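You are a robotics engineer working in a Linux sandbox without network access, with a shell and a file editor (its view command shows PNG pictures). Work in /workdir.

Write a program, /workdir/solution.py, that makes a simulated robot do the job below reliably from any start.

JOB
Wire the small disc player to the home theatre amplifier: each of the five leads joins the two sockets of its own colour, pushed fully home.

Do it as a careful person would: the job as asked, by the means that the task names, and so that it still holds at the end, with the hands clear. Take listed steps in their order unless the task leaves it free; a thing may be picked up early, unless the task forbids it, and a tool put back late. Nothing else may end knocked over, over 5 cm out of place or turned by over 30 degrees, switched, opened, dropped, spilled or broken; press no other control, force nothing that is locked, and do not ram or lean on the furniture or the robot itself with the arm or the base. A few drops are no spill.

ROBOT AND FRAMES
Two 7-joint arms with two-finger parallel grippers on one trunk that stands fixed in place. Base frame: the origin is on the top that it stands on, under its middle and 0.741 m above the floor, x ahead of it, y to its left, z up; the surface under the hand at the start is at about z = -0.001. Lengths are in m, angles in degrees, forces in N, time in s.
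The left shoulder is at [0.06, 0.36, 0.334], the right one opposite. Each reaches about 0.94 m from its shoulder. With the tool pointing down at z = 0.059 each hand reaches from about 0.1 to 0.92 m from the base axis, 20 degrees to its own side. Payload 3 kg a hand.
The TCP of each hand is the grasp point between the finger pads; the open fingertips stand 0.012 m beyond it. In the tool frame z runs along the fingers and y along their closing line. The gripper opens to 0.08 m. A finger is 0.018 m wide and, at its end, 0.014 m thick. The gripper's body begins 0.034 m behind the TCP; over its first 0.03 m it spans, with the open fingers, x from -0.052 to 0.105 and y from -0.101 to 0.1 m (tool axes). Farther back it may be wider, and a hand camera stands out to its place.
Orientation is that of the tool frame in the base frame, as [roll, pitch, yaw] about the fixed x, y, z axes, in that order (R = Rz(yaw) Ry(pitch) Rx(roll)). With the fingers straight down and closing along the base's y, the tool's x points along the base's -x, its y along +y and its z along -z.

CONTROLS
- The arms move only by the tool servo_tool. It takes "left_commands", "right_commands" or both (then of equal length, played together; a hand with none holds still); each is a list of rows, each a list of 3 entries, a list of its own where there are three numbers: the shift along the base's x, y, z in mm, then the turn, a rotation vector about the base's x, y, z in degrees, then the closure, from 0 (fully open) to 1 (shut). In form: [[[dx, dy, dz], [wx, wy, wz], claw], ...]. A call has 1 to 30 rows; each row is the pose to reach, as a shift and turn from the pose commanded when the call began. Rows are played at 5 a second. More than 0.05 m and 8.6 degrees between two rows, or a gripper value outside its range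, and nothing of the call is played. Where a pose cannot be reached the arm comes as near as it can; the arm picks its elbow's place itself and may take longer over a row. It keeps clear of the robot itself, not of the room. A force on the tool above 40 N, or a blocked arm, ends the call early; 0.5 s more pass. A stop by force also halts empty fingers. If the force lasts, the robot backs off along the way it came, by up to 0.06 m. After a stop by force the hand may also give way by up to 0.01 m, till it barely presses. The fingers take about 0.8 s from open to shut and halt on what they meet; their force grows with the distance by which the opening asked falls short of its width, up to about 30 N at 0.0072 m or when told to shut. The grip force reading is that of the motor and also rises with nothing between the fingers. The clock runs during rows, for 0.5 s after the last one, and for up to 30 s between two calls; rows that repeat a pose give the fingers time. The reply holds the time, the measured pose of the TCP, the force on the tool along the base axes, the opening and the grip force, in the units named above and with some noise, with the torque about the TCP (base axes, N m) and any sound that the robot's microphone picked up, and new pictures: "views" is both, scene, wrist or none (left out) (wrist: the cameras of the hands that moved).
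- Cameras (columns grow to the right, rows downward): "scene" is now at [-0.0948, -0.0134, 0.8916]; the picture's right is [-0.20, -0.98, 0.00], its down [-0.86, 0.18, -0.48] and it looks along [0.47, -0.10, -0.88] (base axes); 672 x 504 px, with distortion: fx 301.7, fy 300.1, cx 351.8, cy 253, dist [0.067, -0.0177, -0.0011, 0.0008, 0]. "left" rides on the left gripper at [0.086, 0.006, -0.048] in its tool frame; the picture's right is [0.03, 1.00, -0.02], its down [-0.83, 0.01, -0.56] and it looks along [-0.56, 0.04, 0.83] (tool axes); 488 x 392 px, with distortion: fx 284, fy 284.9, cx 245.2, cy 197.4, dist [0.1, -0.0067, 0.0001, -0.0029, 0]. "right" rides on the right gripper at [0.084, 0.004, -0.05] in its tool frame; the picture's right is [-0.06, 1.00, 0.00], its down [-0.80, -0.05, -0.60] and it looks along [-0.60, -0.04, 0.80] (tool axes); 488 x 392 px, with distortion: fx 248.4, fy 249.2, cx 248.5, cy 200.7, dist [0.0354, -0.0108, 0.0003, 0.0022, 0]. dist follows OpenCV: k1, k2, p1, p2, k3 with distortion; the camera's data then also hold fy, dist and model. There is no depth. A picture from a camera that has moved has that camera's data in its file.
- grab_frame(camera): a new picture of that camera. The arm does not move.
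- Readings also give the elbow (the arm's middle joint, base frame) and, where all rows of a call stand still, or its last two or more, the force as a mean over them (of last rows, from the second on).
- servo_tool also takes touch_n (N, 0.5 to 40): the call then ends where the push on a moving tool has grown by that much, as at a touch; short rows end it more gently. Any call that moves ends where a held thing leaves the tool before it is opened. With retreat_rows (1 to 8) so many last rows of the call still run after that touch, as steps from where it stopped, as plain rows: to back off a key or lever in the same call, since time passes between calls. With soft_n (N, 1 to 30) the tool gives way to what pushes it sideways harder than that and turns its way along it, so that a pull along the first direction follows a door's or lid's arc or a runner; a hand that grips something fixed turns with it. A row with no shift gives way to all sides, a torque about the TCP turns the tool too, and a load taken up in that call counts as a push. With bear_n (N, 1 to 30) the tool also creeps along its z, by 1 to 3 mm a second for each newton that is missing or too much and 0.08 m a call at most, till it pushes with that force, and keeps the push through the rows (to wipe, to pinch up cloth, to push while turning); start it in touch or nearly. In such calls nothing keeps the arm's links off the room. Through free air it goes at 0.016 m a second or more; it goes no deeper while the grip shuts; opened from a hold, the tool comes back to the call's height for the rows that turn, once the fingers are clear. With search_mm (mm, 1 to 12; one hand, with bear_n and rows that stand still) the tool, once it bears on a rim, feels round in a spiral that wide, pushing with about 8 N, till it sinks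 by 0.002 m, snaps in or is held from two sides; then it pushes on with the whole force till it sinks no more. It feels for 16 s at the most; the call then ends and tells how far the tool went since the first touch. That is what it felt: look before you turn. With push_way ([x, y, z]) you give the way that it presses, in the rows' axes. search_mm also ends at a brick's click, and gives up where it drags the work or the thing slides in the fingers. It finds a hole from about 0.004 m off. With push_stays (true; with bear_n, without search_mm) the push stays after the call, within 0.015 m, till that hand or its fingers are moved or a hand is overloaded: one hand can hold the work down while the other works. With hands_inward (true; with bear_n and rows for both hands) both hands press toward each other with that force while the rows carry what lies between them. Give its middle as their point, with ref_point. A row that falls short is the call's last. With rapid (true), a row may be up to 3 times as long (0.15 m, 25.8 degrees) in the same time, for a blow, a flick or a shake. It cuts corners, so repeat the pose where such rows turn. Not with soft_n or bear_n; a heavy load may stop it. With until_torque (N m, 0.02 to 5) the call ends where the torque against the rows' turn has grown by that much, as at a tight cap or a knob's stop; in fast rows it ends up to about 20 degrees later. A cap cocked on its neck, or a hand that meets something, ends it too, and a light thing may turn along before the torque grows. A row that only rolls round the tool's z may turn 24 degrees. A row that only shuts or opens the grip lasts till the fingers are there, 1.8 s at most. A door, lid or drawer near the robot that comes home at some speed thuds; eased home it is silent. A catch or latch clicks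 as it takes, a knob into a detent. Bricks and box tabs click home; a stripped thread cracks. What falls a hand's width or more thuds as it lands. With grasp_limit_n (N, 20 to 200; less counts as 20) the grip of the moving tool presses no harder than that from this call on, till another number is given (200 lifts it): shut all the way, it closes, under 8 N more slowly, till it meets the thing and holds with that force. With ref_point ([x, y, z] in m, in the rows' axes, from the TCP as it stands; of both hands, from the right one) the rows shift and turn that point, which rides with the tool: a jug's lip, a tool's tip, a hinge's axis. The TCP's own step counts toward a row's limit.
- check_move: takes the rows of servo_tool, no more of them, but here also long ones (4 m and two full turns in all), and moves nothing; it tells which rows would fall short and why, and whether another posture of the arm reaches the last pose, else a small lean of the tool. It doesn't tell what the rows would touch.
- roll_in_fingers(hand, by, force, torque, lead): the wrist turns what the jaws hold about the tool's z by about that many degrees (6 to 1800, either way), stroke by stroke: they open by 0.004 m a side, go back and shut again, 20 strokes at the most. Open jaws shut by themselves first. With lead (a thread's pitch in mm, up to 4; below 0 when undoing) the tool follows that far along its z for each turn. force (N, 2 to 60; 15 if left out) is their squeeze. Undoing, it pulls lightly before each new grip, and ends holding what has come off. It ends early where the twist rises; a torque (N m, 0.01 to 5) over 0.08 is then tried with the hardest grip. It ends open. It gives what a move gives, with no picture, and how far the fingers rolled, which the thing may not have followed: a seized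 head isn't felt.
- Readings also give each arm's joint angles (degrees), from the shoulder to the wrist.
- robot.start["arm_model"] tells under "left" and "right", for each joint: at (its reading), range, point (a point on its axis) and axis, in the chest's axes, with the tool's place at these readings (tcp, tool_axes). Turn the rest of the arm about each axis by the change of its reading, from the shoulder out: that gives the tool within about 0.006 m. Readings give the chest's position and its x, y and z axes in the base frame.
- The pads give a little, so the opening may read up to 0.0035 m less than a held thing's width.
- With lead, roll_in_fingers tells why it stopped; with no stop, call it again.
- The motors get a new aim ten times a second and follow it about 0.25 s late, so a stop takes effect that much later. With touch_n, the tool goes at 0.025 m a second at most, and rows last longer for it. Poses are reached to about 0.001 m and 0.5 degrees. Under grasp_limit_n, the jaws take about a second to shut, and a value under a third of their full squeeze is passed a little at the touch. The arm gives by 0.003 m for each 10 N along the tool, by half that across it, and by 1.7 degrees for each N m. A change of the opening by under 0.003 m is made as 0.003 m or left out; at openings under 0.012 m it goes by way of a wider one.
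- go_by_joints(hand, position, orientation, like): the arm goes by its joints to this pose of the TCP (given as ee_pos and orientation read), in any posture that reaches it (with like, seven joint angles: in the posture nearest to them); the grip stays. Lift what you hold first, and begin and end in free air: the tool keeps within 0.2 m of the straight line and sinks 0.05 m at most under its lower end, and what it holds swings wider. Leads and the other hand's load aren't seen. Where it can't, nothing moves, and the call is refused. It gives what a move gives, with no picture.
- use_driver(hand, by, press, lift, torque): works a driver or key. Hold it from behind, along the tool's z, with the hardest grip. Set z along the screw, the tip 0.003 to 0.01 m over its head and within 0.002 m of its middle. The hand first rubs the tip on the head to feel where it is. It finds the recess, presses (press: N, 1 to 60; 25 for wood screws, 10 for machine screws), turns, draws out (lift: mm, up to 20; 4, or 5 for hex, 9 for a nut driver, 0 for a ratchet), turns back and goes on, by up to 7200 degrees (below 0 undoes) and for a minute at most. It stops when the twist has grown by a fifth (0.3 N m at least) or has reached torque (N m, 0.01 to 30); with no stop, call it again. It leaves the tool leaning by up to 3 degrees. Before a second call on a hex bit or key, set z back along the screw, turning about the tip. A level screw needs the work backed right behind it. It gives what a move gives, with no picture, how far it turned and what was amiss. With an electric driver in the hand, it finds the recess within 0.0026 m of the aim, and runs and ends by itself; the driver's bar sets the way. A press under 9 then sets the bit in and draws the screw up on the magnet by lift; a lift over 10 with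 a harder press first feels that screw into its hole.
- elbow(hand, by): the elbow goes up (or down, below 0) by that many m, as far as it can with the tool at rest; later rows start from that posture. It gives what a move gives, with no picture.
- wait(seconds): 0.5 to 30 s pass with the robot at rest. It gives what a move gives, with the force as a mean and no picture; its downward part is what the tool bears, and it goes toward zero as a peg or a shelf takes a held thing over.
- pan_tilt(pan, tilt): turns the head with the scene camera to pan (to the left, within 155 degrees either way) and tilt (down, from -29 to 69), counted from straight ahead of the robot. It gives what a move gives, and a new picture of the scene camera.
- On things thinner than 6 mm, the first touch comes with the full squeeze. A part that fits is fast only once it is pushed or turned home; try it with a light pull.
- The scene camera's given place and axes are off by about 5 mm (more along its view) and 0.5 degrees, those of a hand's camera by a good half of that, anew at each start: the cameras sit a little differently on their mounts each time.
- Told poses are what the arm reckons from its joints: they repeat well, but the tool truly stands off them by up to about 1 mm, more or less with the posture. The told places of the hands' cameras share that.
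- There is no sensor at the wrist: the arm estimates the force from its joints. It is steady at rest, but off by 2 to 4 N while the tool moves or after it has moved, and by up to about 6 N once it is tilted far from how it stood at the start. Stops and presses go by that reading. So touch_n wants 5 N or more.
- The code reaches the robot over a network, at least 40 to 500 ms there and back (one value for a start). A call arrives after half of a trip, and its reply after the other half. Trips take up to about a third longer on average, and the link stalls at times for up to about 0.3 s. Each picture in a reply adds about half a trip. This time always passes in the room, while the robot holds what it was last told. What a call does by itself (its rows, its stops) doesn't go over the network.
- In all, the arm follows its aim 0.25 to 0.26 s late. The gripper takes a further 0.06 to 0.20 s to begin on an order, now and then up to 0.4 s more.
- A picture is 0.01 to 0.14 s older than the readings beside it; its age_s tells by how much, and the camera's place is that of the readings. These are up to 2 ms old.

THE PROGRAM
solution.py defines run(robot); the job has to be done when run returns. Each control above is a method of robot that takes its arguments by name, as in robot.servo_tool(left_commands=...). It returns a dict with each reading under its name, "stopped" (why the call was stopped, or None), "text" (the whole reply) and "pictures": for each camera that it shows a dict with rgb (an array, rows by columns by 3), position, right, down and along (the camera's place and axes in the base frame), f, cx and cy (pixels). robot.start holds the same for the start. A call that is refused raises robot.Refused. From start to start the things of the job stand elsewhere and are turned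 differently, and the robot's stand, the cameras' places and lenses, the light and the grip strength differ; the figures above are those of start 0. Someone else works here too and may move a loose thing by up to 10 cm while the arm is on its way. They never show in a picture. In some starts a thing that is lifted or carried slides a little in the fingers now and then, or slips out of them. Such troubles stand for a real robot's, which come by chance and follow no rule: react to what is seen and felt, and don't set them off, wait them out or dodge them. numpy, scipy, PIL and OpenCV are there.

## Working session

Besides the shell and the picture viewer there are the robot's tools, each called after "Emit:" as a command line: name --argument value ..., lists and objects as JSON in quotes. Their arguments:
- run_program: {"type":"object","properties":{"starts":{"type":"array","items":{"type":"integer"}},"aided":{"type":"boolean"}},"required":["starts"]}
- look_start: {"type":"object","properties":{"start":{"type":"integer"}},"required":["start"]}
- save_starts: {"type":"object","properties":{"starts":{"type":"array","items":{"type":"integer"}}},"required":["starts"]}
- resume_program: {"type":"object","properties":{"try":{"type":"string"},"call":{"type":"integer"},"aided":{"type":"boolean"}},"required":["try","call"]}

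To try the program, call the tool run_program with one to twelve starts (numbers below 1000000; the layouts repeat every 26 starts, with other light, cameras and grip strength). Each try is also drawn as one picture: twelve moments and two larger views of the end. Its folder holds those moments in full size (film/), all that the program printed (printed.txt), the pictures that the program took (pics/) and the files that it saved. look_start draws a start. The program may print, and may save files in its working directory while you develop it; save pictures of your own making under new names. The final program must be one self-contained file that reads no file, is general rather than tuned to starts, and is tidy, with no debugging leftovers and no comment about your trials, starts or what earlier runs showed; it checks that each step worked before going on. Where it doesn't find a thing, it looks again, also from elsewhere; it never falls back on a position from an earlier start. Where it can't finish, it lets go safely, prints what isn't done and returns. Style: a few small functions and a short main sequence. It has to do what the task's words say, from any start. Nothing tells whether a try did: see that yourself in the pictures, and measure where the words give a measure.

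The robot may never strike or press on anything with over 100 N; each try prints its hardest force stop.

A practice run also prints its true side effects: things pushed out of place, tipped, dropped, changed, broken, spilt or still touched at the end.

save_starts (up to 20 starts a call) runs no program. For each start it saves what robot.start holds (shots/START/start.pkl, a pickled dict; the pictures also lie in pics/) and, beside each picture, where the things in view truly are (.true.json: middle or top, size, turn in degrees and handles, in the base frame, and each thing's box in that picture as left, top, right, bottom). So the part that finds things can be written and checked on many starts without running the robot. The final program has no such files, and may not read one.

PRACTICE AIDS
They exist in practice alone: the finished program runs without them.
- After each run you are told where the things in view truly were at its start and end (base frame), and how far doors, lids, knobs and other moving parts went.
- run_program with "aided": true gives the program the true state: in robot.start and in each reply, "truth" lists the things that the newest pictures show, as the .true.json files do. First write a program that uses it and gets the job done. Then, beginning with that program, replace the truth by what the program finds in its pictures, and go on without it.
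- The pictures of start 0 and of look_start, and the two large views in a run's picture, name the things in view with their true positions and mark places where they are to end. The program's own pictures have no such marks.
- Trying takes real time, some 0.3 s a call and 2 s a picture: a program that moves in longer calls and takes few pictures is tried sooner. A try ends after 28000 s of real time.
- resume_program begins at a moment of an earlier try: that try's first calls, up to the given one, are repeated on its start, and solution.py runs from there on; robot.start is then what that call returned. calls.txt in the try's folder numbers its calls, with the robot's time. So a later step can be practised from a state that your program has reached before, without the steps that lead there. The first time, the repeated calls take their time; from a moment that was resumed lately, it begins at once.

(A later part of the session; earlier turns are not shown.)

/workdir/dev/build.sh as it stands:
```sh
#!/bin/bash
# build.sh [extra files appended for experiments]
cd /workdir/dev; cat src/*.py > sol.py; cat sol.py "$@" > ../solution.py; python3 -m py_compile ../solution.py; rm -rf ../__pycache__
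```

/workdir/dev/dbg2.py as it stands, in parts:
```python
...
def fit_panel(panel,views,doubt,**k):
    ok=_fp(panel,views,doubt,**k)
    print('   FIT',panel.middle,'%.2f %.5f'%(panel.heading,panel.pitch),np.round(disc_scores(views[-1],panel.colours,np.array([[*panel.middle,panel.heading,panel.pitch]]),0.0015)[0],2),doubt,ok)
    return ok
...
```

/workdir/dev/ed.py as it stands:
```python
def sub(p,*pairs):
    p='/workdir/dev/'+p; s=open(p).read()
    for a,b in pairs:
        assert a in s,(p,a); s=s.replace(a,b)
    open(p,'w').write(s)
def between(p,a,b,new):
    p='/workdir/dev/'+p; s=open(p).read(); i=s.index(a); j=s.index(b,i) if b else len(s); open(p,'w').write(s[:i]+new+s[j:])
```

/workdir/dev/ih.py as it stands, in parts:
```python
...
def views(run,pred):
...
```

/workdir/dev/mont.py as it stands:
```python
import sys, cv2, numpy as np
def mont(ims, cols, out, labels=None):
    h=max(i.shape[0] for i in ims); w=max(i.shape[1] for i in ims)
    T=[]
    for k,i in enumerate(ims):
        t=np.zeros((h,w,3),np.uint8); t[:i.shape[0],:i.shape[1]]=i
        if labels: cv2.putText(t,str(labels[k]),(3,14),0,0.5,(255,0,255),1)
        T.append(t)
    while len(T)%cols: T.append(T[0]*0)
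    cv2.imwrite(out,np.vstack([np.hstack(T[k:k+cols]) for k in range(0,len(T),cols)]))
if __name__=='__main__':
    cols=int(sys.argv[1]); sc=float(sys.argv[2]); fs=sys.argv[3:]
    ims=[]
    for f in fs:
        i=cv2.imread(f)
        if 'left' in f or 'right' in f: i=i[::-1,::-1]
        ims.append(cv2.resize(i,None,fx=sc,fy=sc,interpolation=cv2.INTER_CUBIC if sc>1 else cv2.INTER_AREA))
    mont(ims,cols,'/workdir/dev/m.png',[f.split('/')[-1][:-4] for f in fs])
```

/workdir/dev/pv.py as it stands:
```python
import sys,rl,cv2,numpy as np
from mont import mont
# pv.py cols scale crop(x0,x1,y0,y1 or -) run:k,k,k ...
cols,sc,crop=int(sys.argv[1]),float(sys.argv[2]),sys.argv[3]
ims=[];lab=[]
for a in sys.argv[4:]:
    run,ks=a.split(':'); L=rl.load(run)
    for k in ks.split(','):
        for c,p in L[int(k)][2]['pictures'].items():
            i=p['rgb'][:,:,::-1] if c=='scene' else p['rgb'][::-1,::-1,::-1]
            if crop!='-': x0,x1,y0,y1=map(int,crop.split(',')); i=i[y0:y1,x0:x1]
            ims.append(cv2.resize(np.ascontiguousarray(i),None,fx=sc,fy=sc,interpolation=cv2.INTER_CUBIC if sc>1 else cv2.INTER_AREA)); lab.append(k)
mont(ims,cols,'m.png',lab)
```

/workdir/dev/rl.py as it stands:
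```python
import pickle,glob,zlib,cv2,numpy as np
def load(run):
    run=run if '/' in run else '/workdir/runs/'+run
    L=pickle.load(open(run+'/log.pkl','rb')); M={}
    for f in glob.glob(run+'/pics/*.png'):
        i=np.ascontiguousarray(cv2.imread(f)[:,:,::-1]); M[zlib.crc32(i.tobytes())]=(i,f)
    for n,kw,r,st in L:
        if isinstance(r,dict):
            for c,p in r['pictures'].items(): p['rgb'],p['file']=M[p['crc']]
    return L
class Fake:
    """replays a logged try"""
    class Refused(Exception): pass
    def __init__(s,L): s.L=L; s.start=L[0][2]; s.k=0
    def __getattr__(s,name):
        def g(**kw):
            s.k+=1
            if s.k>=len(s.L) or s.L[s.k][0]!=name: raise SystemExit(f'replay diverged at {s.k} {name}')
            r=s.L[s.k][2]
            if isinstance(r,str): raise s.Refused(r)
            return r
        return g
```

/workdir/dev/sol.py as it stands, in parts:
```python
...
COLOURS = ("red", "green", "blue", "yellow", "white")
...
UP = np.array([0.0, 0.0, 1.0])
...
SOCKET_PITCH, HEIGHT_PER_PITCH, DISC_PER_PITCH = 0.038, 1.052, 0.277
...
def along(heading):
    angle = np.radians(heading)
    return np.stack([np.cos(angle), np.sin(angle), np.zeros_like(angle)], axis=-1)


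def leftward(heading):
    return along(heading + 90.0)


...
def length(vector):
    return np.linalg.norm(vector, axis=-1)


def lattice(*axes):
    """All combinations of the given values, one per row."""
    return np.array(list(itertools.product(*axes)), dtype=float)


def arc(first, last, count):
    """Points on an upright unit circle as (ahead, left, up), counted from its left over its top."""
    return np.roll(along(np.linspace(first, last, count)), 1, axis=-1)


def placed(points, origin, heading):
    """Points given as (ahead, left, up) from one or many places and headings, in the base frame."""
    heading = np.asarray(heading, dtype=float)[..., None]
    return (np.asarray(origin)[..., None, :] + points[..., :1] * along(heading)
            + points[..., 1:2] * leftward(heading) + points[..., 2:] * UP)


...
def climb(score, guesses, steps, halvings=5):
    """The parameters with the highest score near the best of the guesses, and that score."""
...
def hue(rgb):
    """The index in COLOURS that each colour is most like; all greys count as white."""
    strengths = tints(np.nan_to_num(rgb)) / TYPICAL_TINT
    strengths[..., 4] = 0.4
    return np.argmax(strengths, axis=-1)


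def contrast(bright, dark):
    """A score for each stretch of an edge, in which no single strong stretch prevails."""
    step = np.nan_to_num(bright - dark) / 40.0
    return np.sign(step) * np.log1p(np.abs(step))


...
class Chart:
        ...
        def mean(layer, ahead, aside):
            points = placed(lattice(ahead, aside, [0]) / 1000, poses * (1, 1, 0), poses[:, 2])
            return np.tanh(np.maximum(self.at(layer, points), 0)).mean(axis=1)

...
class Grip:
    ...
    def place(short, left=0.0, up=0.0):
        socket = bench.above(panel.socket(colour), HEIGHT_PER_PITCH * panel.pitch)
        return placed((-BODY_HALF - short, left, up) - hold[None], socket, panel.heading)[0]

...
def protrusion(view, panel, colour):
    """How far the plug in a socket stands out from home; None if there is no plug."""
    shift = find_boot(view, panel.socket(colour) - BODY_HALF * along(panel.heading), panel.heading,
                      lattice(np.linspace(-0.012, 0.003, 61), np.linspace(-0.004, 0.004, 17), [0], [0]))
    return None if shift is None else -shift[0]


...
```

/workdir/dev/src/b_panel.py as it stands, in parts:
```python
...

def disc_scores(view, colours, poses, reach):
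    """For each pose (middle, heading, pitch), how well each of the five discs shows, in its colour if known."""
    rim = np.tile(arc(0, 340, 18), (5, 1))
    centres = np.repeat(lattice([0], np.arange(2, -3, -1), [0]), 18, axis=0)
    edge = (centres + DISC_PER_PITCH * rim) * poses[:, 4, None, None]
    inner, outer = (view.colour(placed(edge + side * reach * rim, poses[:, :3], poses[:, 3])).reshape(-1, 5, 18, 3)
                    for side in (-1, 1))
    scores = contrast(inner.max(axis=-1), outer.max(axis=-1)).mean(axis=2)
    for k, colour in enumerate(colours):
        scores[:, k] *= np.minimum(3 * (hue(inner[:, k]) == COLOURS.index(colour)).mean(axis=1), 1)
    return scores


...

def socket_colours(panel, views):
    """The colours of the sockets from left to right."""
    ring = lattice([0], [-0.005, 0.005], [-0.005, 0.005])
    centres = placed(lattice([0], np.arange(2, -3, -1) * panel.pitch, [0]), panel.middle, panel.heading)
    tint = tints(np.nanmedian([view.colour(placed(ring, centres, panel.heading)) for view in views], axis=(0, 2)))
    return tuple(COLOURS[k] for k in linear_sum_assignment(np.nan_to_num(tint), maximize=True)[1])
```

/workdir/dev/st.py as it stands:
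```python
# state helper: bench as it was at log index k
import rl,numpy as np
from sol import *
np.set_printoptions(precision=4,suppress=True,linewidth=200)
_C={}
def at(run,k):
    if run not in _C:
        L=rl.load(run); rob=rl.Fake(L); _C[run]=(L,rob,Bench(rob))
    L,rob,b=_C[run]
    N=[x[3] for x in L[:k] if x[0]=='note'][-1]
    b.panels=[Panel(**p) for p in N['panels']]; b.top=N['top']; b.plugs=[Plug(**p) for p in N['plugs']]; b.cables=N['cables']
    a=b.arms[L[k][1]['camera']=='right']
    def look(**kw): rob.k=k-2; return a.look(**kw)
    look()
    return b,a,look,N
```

View /workdir/dev/m.png

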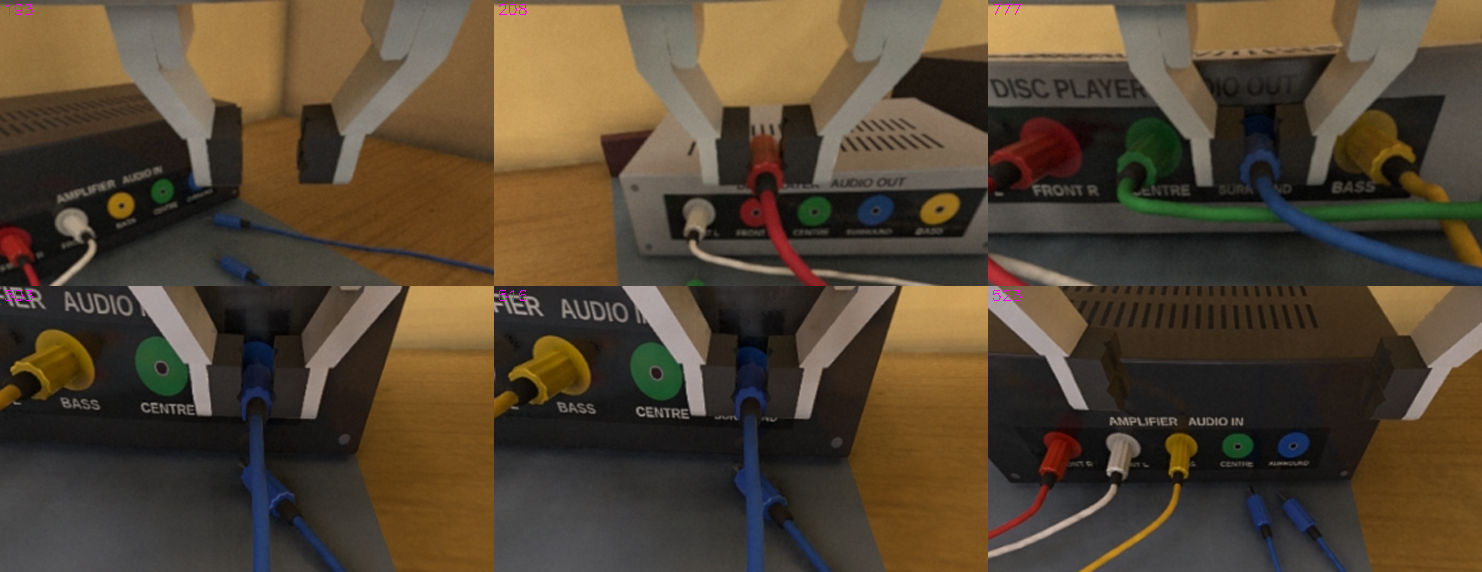

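```bash
cd /workdir/dev; cat > pu.py <<'E'
# pu.py run:cycle ... : pushes in the hand's frame
import sys,pickle,numpy as np
from sol import *
for arg in sys.argv[1:]:
    run,c=arg.split(':'); L=pickle.load(open(f'../runs/{run}/log.pkl','rb')); n=-1; p0=None; print(arg)
    for k,(name,kw,r,st) in enumerate(L):
        n+=name=='note'
        if n==int(c) and 'push' in st and name=='servo_tool':
            h='left' if 'left_commands' in kw else 'right'; hd=r[h+'_orientation'][2]+180; R=np.array([along(hd),leftward(hd),UP]); p=np.array(r[h+'_ee_pos']); p0=p if p0 is None else p0
            print('  ',k,'boot' if 'push_from_behind' in st else 'body','n%.0f'%kw['touch_n'],np.round(R@(p-p0)*1000,1),'F',np.round(R@r[h+'_wrist_force']),'M',np.round(R@r[h+'_torque'],1),r[h+'_finger_gap'],r.get('heard') or '',(r['stopped'] or '')[8:17], (r['stopped'] or '')[85:190] if k==-1 else '')
E
python3 pu.py 023_start9:0 023_start11:9 023_start20:18 019_start5:2;  grep -m1 'stopped in' ../runs/023_start9/log.txt | cut -c130-; python3 - <<'E'
import pickle
L=pickle.load(open('/workdir/runs/023_start9/log.pkl','rb'))
print([x[2]['stopped'] for x in L if x[0]=='servo_tool' and 'push' in x[3] and x[2]['stopped']][2])
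E
```

```text
023_start9:0
   43 body n8 [0. 0. 0.] F [-1. -0.  0.] M [ 0.  -0.2  0. ] 0.0099  in row 19 
   46 body n21 [ 9.  -1.8 -1.3] F [-12.  -8.   2.] M [-0. -0. -0.] 0.0099   
   47 body n10 [13.  -1.8 -1. ] F [ 2. -3. -1.] M [0.1 0.1 0. ] 0.0097  in row 5  
   57 boot n20 [-0.3 -4.1 -5.3] F [-1. -0.  1.] M [-0.  -0.1 -0.1] 0.0053  in row 21 
   58 boot n28 [-0.4 -4.1 -5.5] F [-1. -1.  1.] M [ 0.1 -0.1 -0.1] 0.0053  in row 13 
   59 boot n34 [-0.1 -3.7 -5.3] F [-1. -3.  1.] M [ 0.  -0.2 -0.1] 0.0053  in row 16 
   69 boot n22 [-2.2 -5.9 -5.8] F [0. 2. 0.] M [ 0.  -0.1  0.2] 0.0053  in row 12 
   70 boot n29 [-2.  -7.3 -5.9] F [-1. -1.  1.] M [ 0.1 -0.1  0.1] 0.0053  in row 15 
   71 boot n34 [-1.6 -6.3 -5.4] F [-0.  1.  0.] M [0.1 0.  0.1] 0.0053  in row 18 
   81 boot n22 [-1.5 -6.4 -5.2] F [-1.  1.  1.] M [ 0.1 -0.1  0. ] 0.0053  in row 12 
   82 boot n28 [-0.2 -7.2 -5.4] F [-1. -1.  1.] M [ 0.1 -0.1 -0. ] 0.0053  in row 14 
   83 boot n34 [ 3.1 -7.6 -4.7] F [-1.  3.  2.] M [-0.1 -0.1 -0. ] 0.0053 snap in row 19 
023_start11:9
   339 body n9 [0. 0. 0.] F [-0.  0. -1.] M [ 0.1 -0.   0. ] 0.0098  in row 21 
   342 body n22 [ 5.5 -2.1 -0.2] F [-18.  -5.   2.] M [-0.1 -0.  -0.2] 0.0098   
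   352 boot n22 [-1.9 -5.4 -6.9] F [-8. -8. -1.] M [ 0.1 -0.   0.1] 0.0053   
   353 boot n14 [ 0.2 -5.8 -6.8] F [-12.  -9.  -0.] M [-0.  0.  0.] 0.0053   
   363 boot n22 [ 14.9 -10.   -5.6] F [-10.  -7.   4.] M [-0.1  0.   0. ] 0.0059   
   364 boot n12 [ 19.3 -10.2  -6. ] F [-9. -6.  2.] M [ 0.1 -0.   0. ] 0.0059   
   374 boot n22 [ 34.8 -17.2  -5.9] F [-11.  -8.   2.] M [ 0.  0. -0.] 0.0056   
   375 boot n11 [ 35.1 -17.1  -5.9] F [-17.  -8.   3.] M [ 0.   0.1 -0.1] 0.0056   
   376 boot n5 [ 35.2 -17.4  -5.7] F [-2. -5.  1.] M [ 0.   0.1 -0.1] 0.0056  in row 3  
   377 boot n27 [ 40.7 -17.4  -6.7] F [-1. -4. -0.] M [0.  0.2 0.1] 0.0056  in row 18 
   378 boot n34 [ 41.1 -17.1  -6.8] F [-0. -6.  0.] M [0.2 0.2 0.1] 0.0056  in row 16 
   388 boot n22 [ 33.1 -22.6  -6. ] F [ 2. -2. -0.] M [0.3 0.  0.1] 0.0056  in row 11 
   389 boot n29 [ 42.  -23.   -7.3] F [-2. -1.  0.] M [ 0.2 -0.1  0. ] 0.0056 snap in row 22 
023_start20:18
   614 body n9 [0. 0. 0.] F [ 1.  3. -1.] M [ 0.1 -0.2  0.1] 0.01  in row 22 
   617 body n22 [8.7 1.6 0.2] F [-11.   6.  -0.] M [ 0.1 -0.2  0. ] 0.01   
   618 body n10 [12.6  2.6  0. ] F [-12.   8.  -1.] M [ 0.2 -0.  -0.2] 0.01   
   628 boot n22 [ 4.8  9.9 -5.3] F [-12.   7.   0.] M [ 0.3 -0.1 -0.1] 0.0054   
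   629 boot n10 [ 9.4 10.  -5.4] F [-11.   8.   1.] M [ 0.1 -0.1 -0.1] 0.0054   
   639 boot n22 [18.6 14.8 -6.9] F [0. 1. 1.] M [ 0.1 -0.2  0. ] 0.0054 snap in row 22 
019_start5:2
   129 body n9 [0. 0. 0.] F [-3. -1.  0.] M [-0.2 -0.2  0.1] 0.0102  in row 17 
   132 body n20 [9.5 3.  0.1] F [-10.   2.  -1.] M [-0.2 -0.1  0.2] 0.0102   
   133 body n13 [12.2  3.4  0. ] F [-13.   2.   3.] M [-0.3  0.   0.2] 0.0102   
   143 boot n22 [-12.2   6.1  -5.8] F [-1. -0.  1.] M [-0.1  0.1  0.1] 0.0057  in row 13 
   144 boot n28 [-6.9  6.4 -5.6] F [-3. -2.  1.] M [-0.1 -0.   0.1] 0.0057  in row 20 
   145 boot n32 [-3.3  5.3 -6.2] F [-2.  1.  1.] M [-0.2  0.1  0.1] 0.0057 snap in row 22 
ght hand): the force on the tool changed by as much as was asked; the commanded pose now lies on the row's line, as far along as 
stopped in row 21 (right hand): the force on the tool changed by as much as was asked; the commanded pose now lies on the row's line, as far along as the tool got
```

```bash
cd /workdir/dev; for r in 023_start9 023_start11; do python3 - $r <<'E'
import pickle,sys,numpy as np
from sol import *
L=pickle.load(open(f'../runs/{sys.argv[1]}/log.pkl','rb'))
N=[x[3] for x in L if x[0]=='note']; h=N[0]['panels'][1]['heading']; o=N[0]['panels'][1]['middle']
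for n in ((0,1,2) if '9' in sys.argv[1] else (8,9,10,11)):
    P,A=N[n]['panels']; print(n,'player right corner %.1f'%((P['middle']-0.12*leftward(P['heading'])-o)@along(h)*1000),'amp left corner %.1f'%((A['middle']+0.13*leftward(A['heading'])-o)@along(h)*1000),round(P['heading'],1),round(A['heading'],1),'gap',round(length(P['middle']-A['middle']),3))
E
done; python3 pv.py 3 1.3 60,440,0,220 023_start9:53,65,77 023_start11:348,370,384; cat x3.py | head -40
```

```text
0 player right corner -5.3 amp left corner 0.0 -17.0 -12.2 gap 0.343
1 player right corner 21.1 amp left corner -0.3 -10.4 -12.1 gap 0.34
2 player right corner 20.7 amp left corner -0.1 -10.4 -12.2 gap 0.34
8 player right corner -45.6 amp left corner -2.0 -18.9 6.0 gap 0.343
9 player right corner -45.4 amp left corner -2.1 -18.9 6.1 gap 0.343
10 player right corner 24.5 amp left corner -0.9 1.3 6.0 gap 0.332
11 player right corner 25.2 amp left corner -0.2 1.3 5.8 gap 0.332
def camera_offset(v,a): return np.zeros(3)
class View:
    def __init__(s,*a): pass
def run(robot):
    robot.start['pictures']={'left':0,'right':0}
    arm=Arm(robot,'right'); arm.opening=0.004
    n=along(-4.6); l=leftward(-4.6)
    def tr():
        r=robot.grab_frame(camera='right')
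        print([(x['name'][:5],x['centre'],x['yaw']+90,x.get('tilt')) for x in r['truth'] if 'signal' not in x['name']])
    m=np.array([0.437,0.120,0.06])
    arm.move(m-0.03*n-0.15*l); arm.move(m+0.02*n-0.15*l,step=0.01)
    for k in range(14):
        r=arm.move(arm.position+0.012*l,step=0.002,touch_n=14)
        print(arm.position,arm.force,(r['stopped'] or '')[30:80])
        if k%4==3: tr()
    arm.move(arm.position-0.01*l+0.08*UP)
```

View /workdir/dev/m.png

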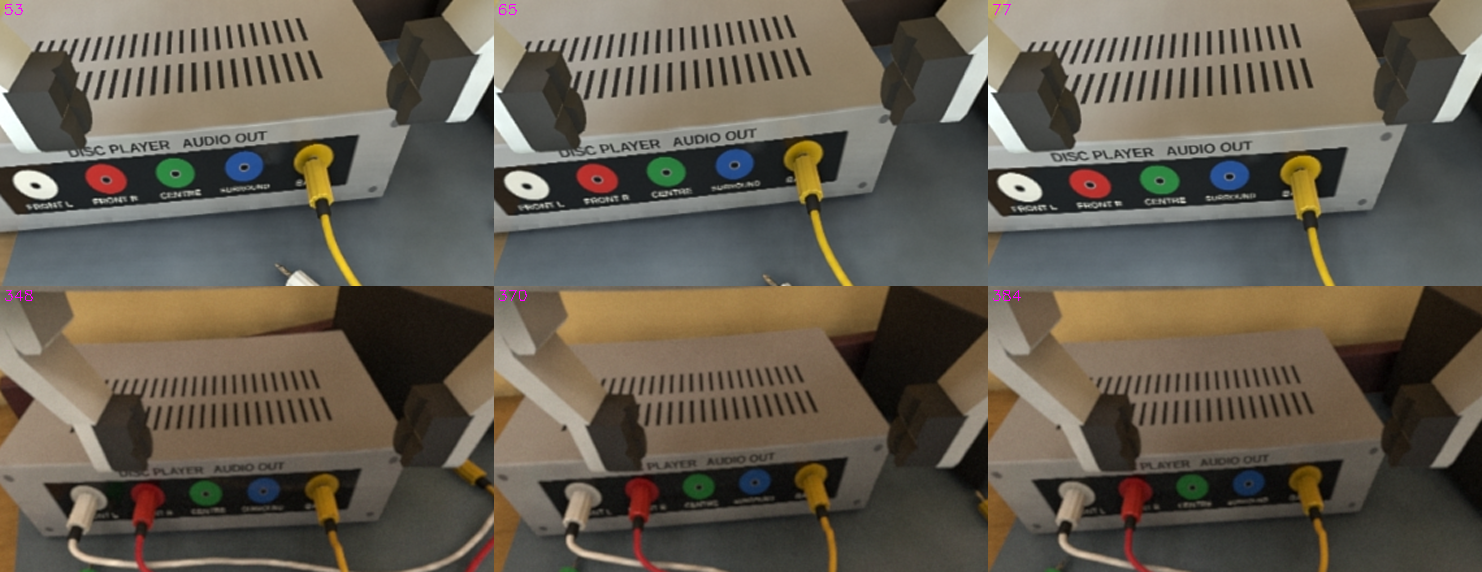

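```bash
cd /workdir/dev && python3 - <<'E'
from ed import *
between('src/b_panel.py','def disc_scores','def socket_colours','''def disc_scores(view, panel, poses, reach):
    """For each pose (middle, heading, pitch), how well each of the five discs shows; a plug hides the lower rim."""
    rim = np.tile(arc(0, 340, 18), (5, 1))
    centres = np.repeat(lattice([0], np.arange(2, -3, -1), [0]), 18, axis=0)
    edge = (centres + DISC_PER_PITCH * rim) * poses[:, 4, None, None]
    inner, outer = (view.colour(placed(edge + out * rim, poses[:, :3], poses[:, 3])).reshape(-1, 5, 18, 3)
                    for out in (-reach, reach))
    edges = contrast(inner.max(axis=-1), outer.max(axis=-1))
    scores = edges.mean(axis=2)
    for k, colour in enumerate(panel.colours):
        shown = slice(10 if colour in panel.filled else 18)
        coloured = (hue(inner[:, k, shown]) == COLOURS.index(colour)).mean(axis=1)
        scores[:, k] = edges[:, k, shown].mean(axis=1) * np.minimum(3 * coloured, 1)
    return scores


def fit_panel(panel, views, doubt, shift_only=False):
    """Move a panel to where it shows, within `doubt` of its last place. Tells whether enough discs show."""
    def refine(guesses, reach, halvings):
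        steps = np.array([1, 1, 0, 0, 0] if shift_only else [1, 1, 1, 700, 0.2 * (len(views) > 1)]) * reach / 2
        return climb(lambda poses: sum(disc_scores(view, panel, poses, reach).mean(axis=1) for view in views),
                     guesses, steps, halvings)

    last, span = np.array([*panel.middle, panel.heading, panel.pitch]), np.arange(-doubt, doubt + 1e-6, 0.004)
    around = last + lattice(span, span, [0], [0] if shift_only else np.linspace(-200, 200, 5) * doubt, [0])
    fits = [refine(guess, 0.0015, 2) for guess in (last, refine(last, 0.003, 1)[0], refine(around, 0.004, 1)[0])]
    pose, _ = refine(max(fits, key=lambda fit: fit[1])[0], 0.0006, 4)
    shows = np.sum(disc_scores(views[0], panel, pose[None], 0.0015) > 0.25) >= (2 if shift_only else 3)
    if shows:
        panel.middle, panel.heading, panel.pitch = pose[:3], pose[3], pose[4]
    return shows


''')
sub('dbg2.py',("disc_scores(views[-1],panel.colours,","disc_scores(views[-1],panel,"))
E
./build.sh; python3 ft.py 023_start10 023_start20; cat > t16.py <<'E'
# protrusions in all face views with the current code
from st import *
import sys,sol
for run in sys.argv[1:]:
    L=rl.load(run); out=[]
    for k,(n,kw,r,st) in enumerate(L):
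        if n!='grab_frame' or 'inspect' not in st or 'push_home' in st: continue
        b,a,look,N=at(run,k); p=min(b.panels,key=lambda p:length(p.middle-a.position)); p.filled=set(COLOURS); v=look(); ok=fit_panel(p,[v],0.024)
        out.append(' '.join('None' if o is None else '%.1f'%(o*1000) for o in [protrusion(v,p,c) for c in p.colours]))
    print(run,out)
E
python3 t16.py 023_start{2,9,10,11,20}
```

```text
023_start10 P 36Hr0 -3.1 -2.4 -0.6 2.4 | 45cr0 -1.8 -0.8 -0.6 2.4 | 53Fr1 3.5 -4.0 0.2 4.5 | 64Fr1 5.8 -0.1 0.1 3.3 | 159Hr1 3.7 0.3 0.8 3.8 | 168cr1 3.3 1.5 0.8 3.8 | 177Fr2 9.3 2.9 1.0 1.3 | 198Hr2 9.5 2.6 0.2 1.3 | 207cr2 9.5 2.8 0.2 1.3 | 214Fr3 9.6 2.9 0.4 1.2 | 387Hl3 9.2 2.3 0.1 0.7 | 396cl3 7.3 3.8 0.1 0.7 | 404Fl4 9.2 2.0 0.6 0.8 | 501Hl4 8.7 1.6 0.1 0.6 | 510cl4 9.6 2.4 0.1 0.6 | 514Hl4 0.8 -0.0 0.1 0.2 | 523cl4 0.8 -0.0 0.1 0.2 NO | 527Hl4 0.1 0.1 -0.2 -0.2 | 536cl4 0.1 0.1 -0.2 -0.2 NO | 540Hl4 -0.5 0.1 0.1 -0.6 | 549cl4 -1.1 -0.2 0.1 -0.6 | 553Hl4 -0.1 -0.0 -0.2 -0.1 | 562cl4 -0.1 -0.0 -0.2 -0.1 NO | 566Hl4 -0.0 0.1 0.0 0.0 | 575cl4 -0.0 0.1 0.0 0.0 NO | 608Hr4 0.6 0.5 -0.0 0.3 | 617cr4 0.5 1.3 -0.0 0.3 | 626Fr5 8.6 -0.9 0.5 2.0 | 633Fl5 8.0 -1.5 0.3 1.7
023_start10 A 85Hr0 0.8 1.0 -0.1 0.1 | 94cr0 0.7 1.4 -0.1 0.1 | 101Fr1 0.7 0.8 -0.1 0.1 | 122Hl1 -0.4 0.1 -0.5 -0.4 | 131cl1 0.1 0.5 -0.5 -0.4 | 138Fl2 -0.3 0.0 0.3 -0.3 | 235Hr2 0.6 1.0 -0.2 -0.1 | 244cr2 0.6 1.6 -0.2 -0.1 | 251Fr3 0.9 1.0 0.0 0.0 | 298Hr3 0.0 1.1 -0.2 0.0 | 308cr3 2.1 0.6 -0.2 0.0 | 315Fr4 0.5 1.1 0.3 0.0 | 450Hl4 -0.7 -0.2 0.0 -0.6 | 459cl4 -0.7 -0.2 0.0 -0.6 NO | 463Hl4 -0.4 0.0 -0.2 -0.5 | 472cl4 -0.4 0.0 -0.2 -0.5 NO | 480Fl5 0.7 -0.9 0.2 0.2 | 640Fr5 1.7 -0.1 0.0 0.3
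023_start20 P 79Hr0 21.8 30.3 -0.5 -10.7 | 88cr0 21.9 30.4 -0.5 -10.7 | 96Fr1 24.5 31.3 -0.0 -11.9 | 206Hl1 25.4 32.0 -0.8 -11.3 | 216cl1 26.3 32.4 -0.8 -11.3 | 223Fl2 25.1 30.7 0.2 -11.0 | 244Hr2 25.2 29.9 -0.6 -11.1 | 253cr2 25.0 30.4 -0.6 -11.1 | 260Fr3 25.5 30.4 -0.0 -11.6 | 534Hl3 -0.7 -0.8 -0.6 0.0 | 543cl3 -2.6 -1.9 -0.6 0.0 | 550Fl4 -1.5 -1.1 0.3 0.3 | 561Fl4 -0.3 -0.9 0.2 0.2 | 607Hr4 -1.7 -1.1 -0.4 0.2 | 616cr4 -0.2 0.1 -0.4 0.2 | 624Fr5 7.3 2.1 0.1 -4.9 | 635Fr5 7.1 6.1 -8.6 -11.5 | 645Fr5 20.5 5.7 0.0 -11.3 | 901Fr5 16.4 4.0 0.0 -9.6
023_start20 A 40Hr0 -4.9 1.4 -0.1 -1.0 | 50cr0 -5.7 2.4 -0.1 -1.0 | 58Fr1 -4.0 1.3 0.1 -1.2 | 143Hl1 -4.4 1.3 -0.1 -0.6 | 152cl1 -4.4 1.5 -0.1 -0.6 | 160Fl2 -3.7 1.4 0.3 -0.6 | 405Hr2 -4.3 0.6 -0.3 -1.0 | 414cr2 -5.4 0.2 -0.3 -1.0 | 421Fr3 -4.1 0.6 -0.1 -1.0 | 433Fr3 -0.3 -0.9 -0.0 -0.0 | 455Hr3 -0.5 -1.5 0.0 -0.2 | 464cr3 -0.5 -1.5 0.0 -0.2 NO | 471Fr4 -0.2 -1.0 0.0 0.0 | 853Hl4 -0.8 -0.6 -0.0 0.6 | 863cl4 -1.2 0.3 -0.0 0.6 | 870Fl5 -0.1 -0.5 0.6 0.4 | 882Fl5 4.5 2.2 0.2 -1.9 | 894Fl5 7.2 3.8 0.2 -3.5 | 908Fr5 7.3 3.1 -0.3 -3.5 | 911Fr5 3.2 2.1 -4.3 4.0
023_start2 ['-0.0 -0.5 0.5 0.3 1.7', '0.3 -0.0 0.3 0.3 -0.3']
023_start9 ['-0.3 -0.3 -0.0 -0.5 -0.3', '-1.0 -0.5 0.3 -0.0 0.8']
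023_start10 ['0.3 0.3 -0.0 1.0 0.5', '0.3 0.5 0.5 0.3 0.3']
023_start11 ['0.8 0.3 0.3 -0.8 0.5', '1.5 0.5 0.8 0.3 -0.0']
023_start20 ['-0.0 -0.0 0.3 -0.3 0.3', '0.3 2.3 0.3 -0.5 -0.3']
```

```bash
cd /workdir/dev && python3 - <<'E'
from ed import *
between('src/b_panel.py','    last, span =','    pose, _ = refine(max','''    last, span = np.array([*panel.middle, panel.heading, panel.pitch]), np.arange(-doubt, doubt + 1e-6, 0.004)
    turn = 0 if shift_only else 4 * np.ceil(60 * doubt)
    rough = [refine(last + lattice(span, span, [0], [by], [0]), 0.003, 1)[0] for by in np.arange(-turn, turn + 1, 4)]
    fits = [refine(guess, 0.0015, 2) for guess in [last, *rough]]
''')
E
./build.sh; cat > t17.py <<'E'
# robustness of the panel fit to the prior
from st import *
import sys,sol,copy,time
from multiprocessing import Pool
def job(run):
    rng=np.random.default_rng(0); L=rl.load(run); out=[]; n=0
    for k,(nm,kw,r,st) in enumerate(L):
        if nm!='grab_frame' or not ('insert' in st or 'face_panel' in st or 'survey' in st) or 'seat_in_fingers' in st or k<25: continue
        b,a,look,N=at(run,k)
        if a.position[2]<0.08 or ('survey' in st and (k%3 or abs(a.lean+25)>2)): continue
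        j=int(np.argmin([length(p.middle-a.position) for p in b.panels])); p=b.panels[j]; v=look(); F=[]
        nxt=[x[3] for x in L[k:] if x[0]=='note']
        if 'face_panel' in st or 'survey' in st: p.filled=nxt[0]['panels'][j]['filled'] if nxt else set(COLOURS)
        fit_panel(p,[v],0.05)
        for t in range(3):
            q=copy.deepcopy(p); q.middle=q.middle+rng.uniform(-1,1,3)*(0.02,0.02,0.002); q.heading+=rng.uniform(-7,7)
            ok=fit_panel(q,[v],0.024); n+=1
            if not ok or length(q.middle-p.middle)>0.0025: out.append((k,st[-2][:4],len(p.filled),bool(ok),round(length(q.middle-p.middle)*1000)))
    return run,n,out
for r in Pool(4).map(job,sys.argv[1:]): print(*r)
E
nproc; time python3 t17.py 023_start{2,9,10,11,20} 019_start5
```

```text
2
023_start2 105 []
023_start9 138 []
023_start10 123 []
023_start11 132 []
023_start20 183 [(1095, 'surv', 5, True, 3)]
019_start5 213 [(437, 'inse', 1, True, 3), (437, 'inse', 1, True, 3)]
real	2m13.002s
user	4m8.310s
sys	0m1.197s
```

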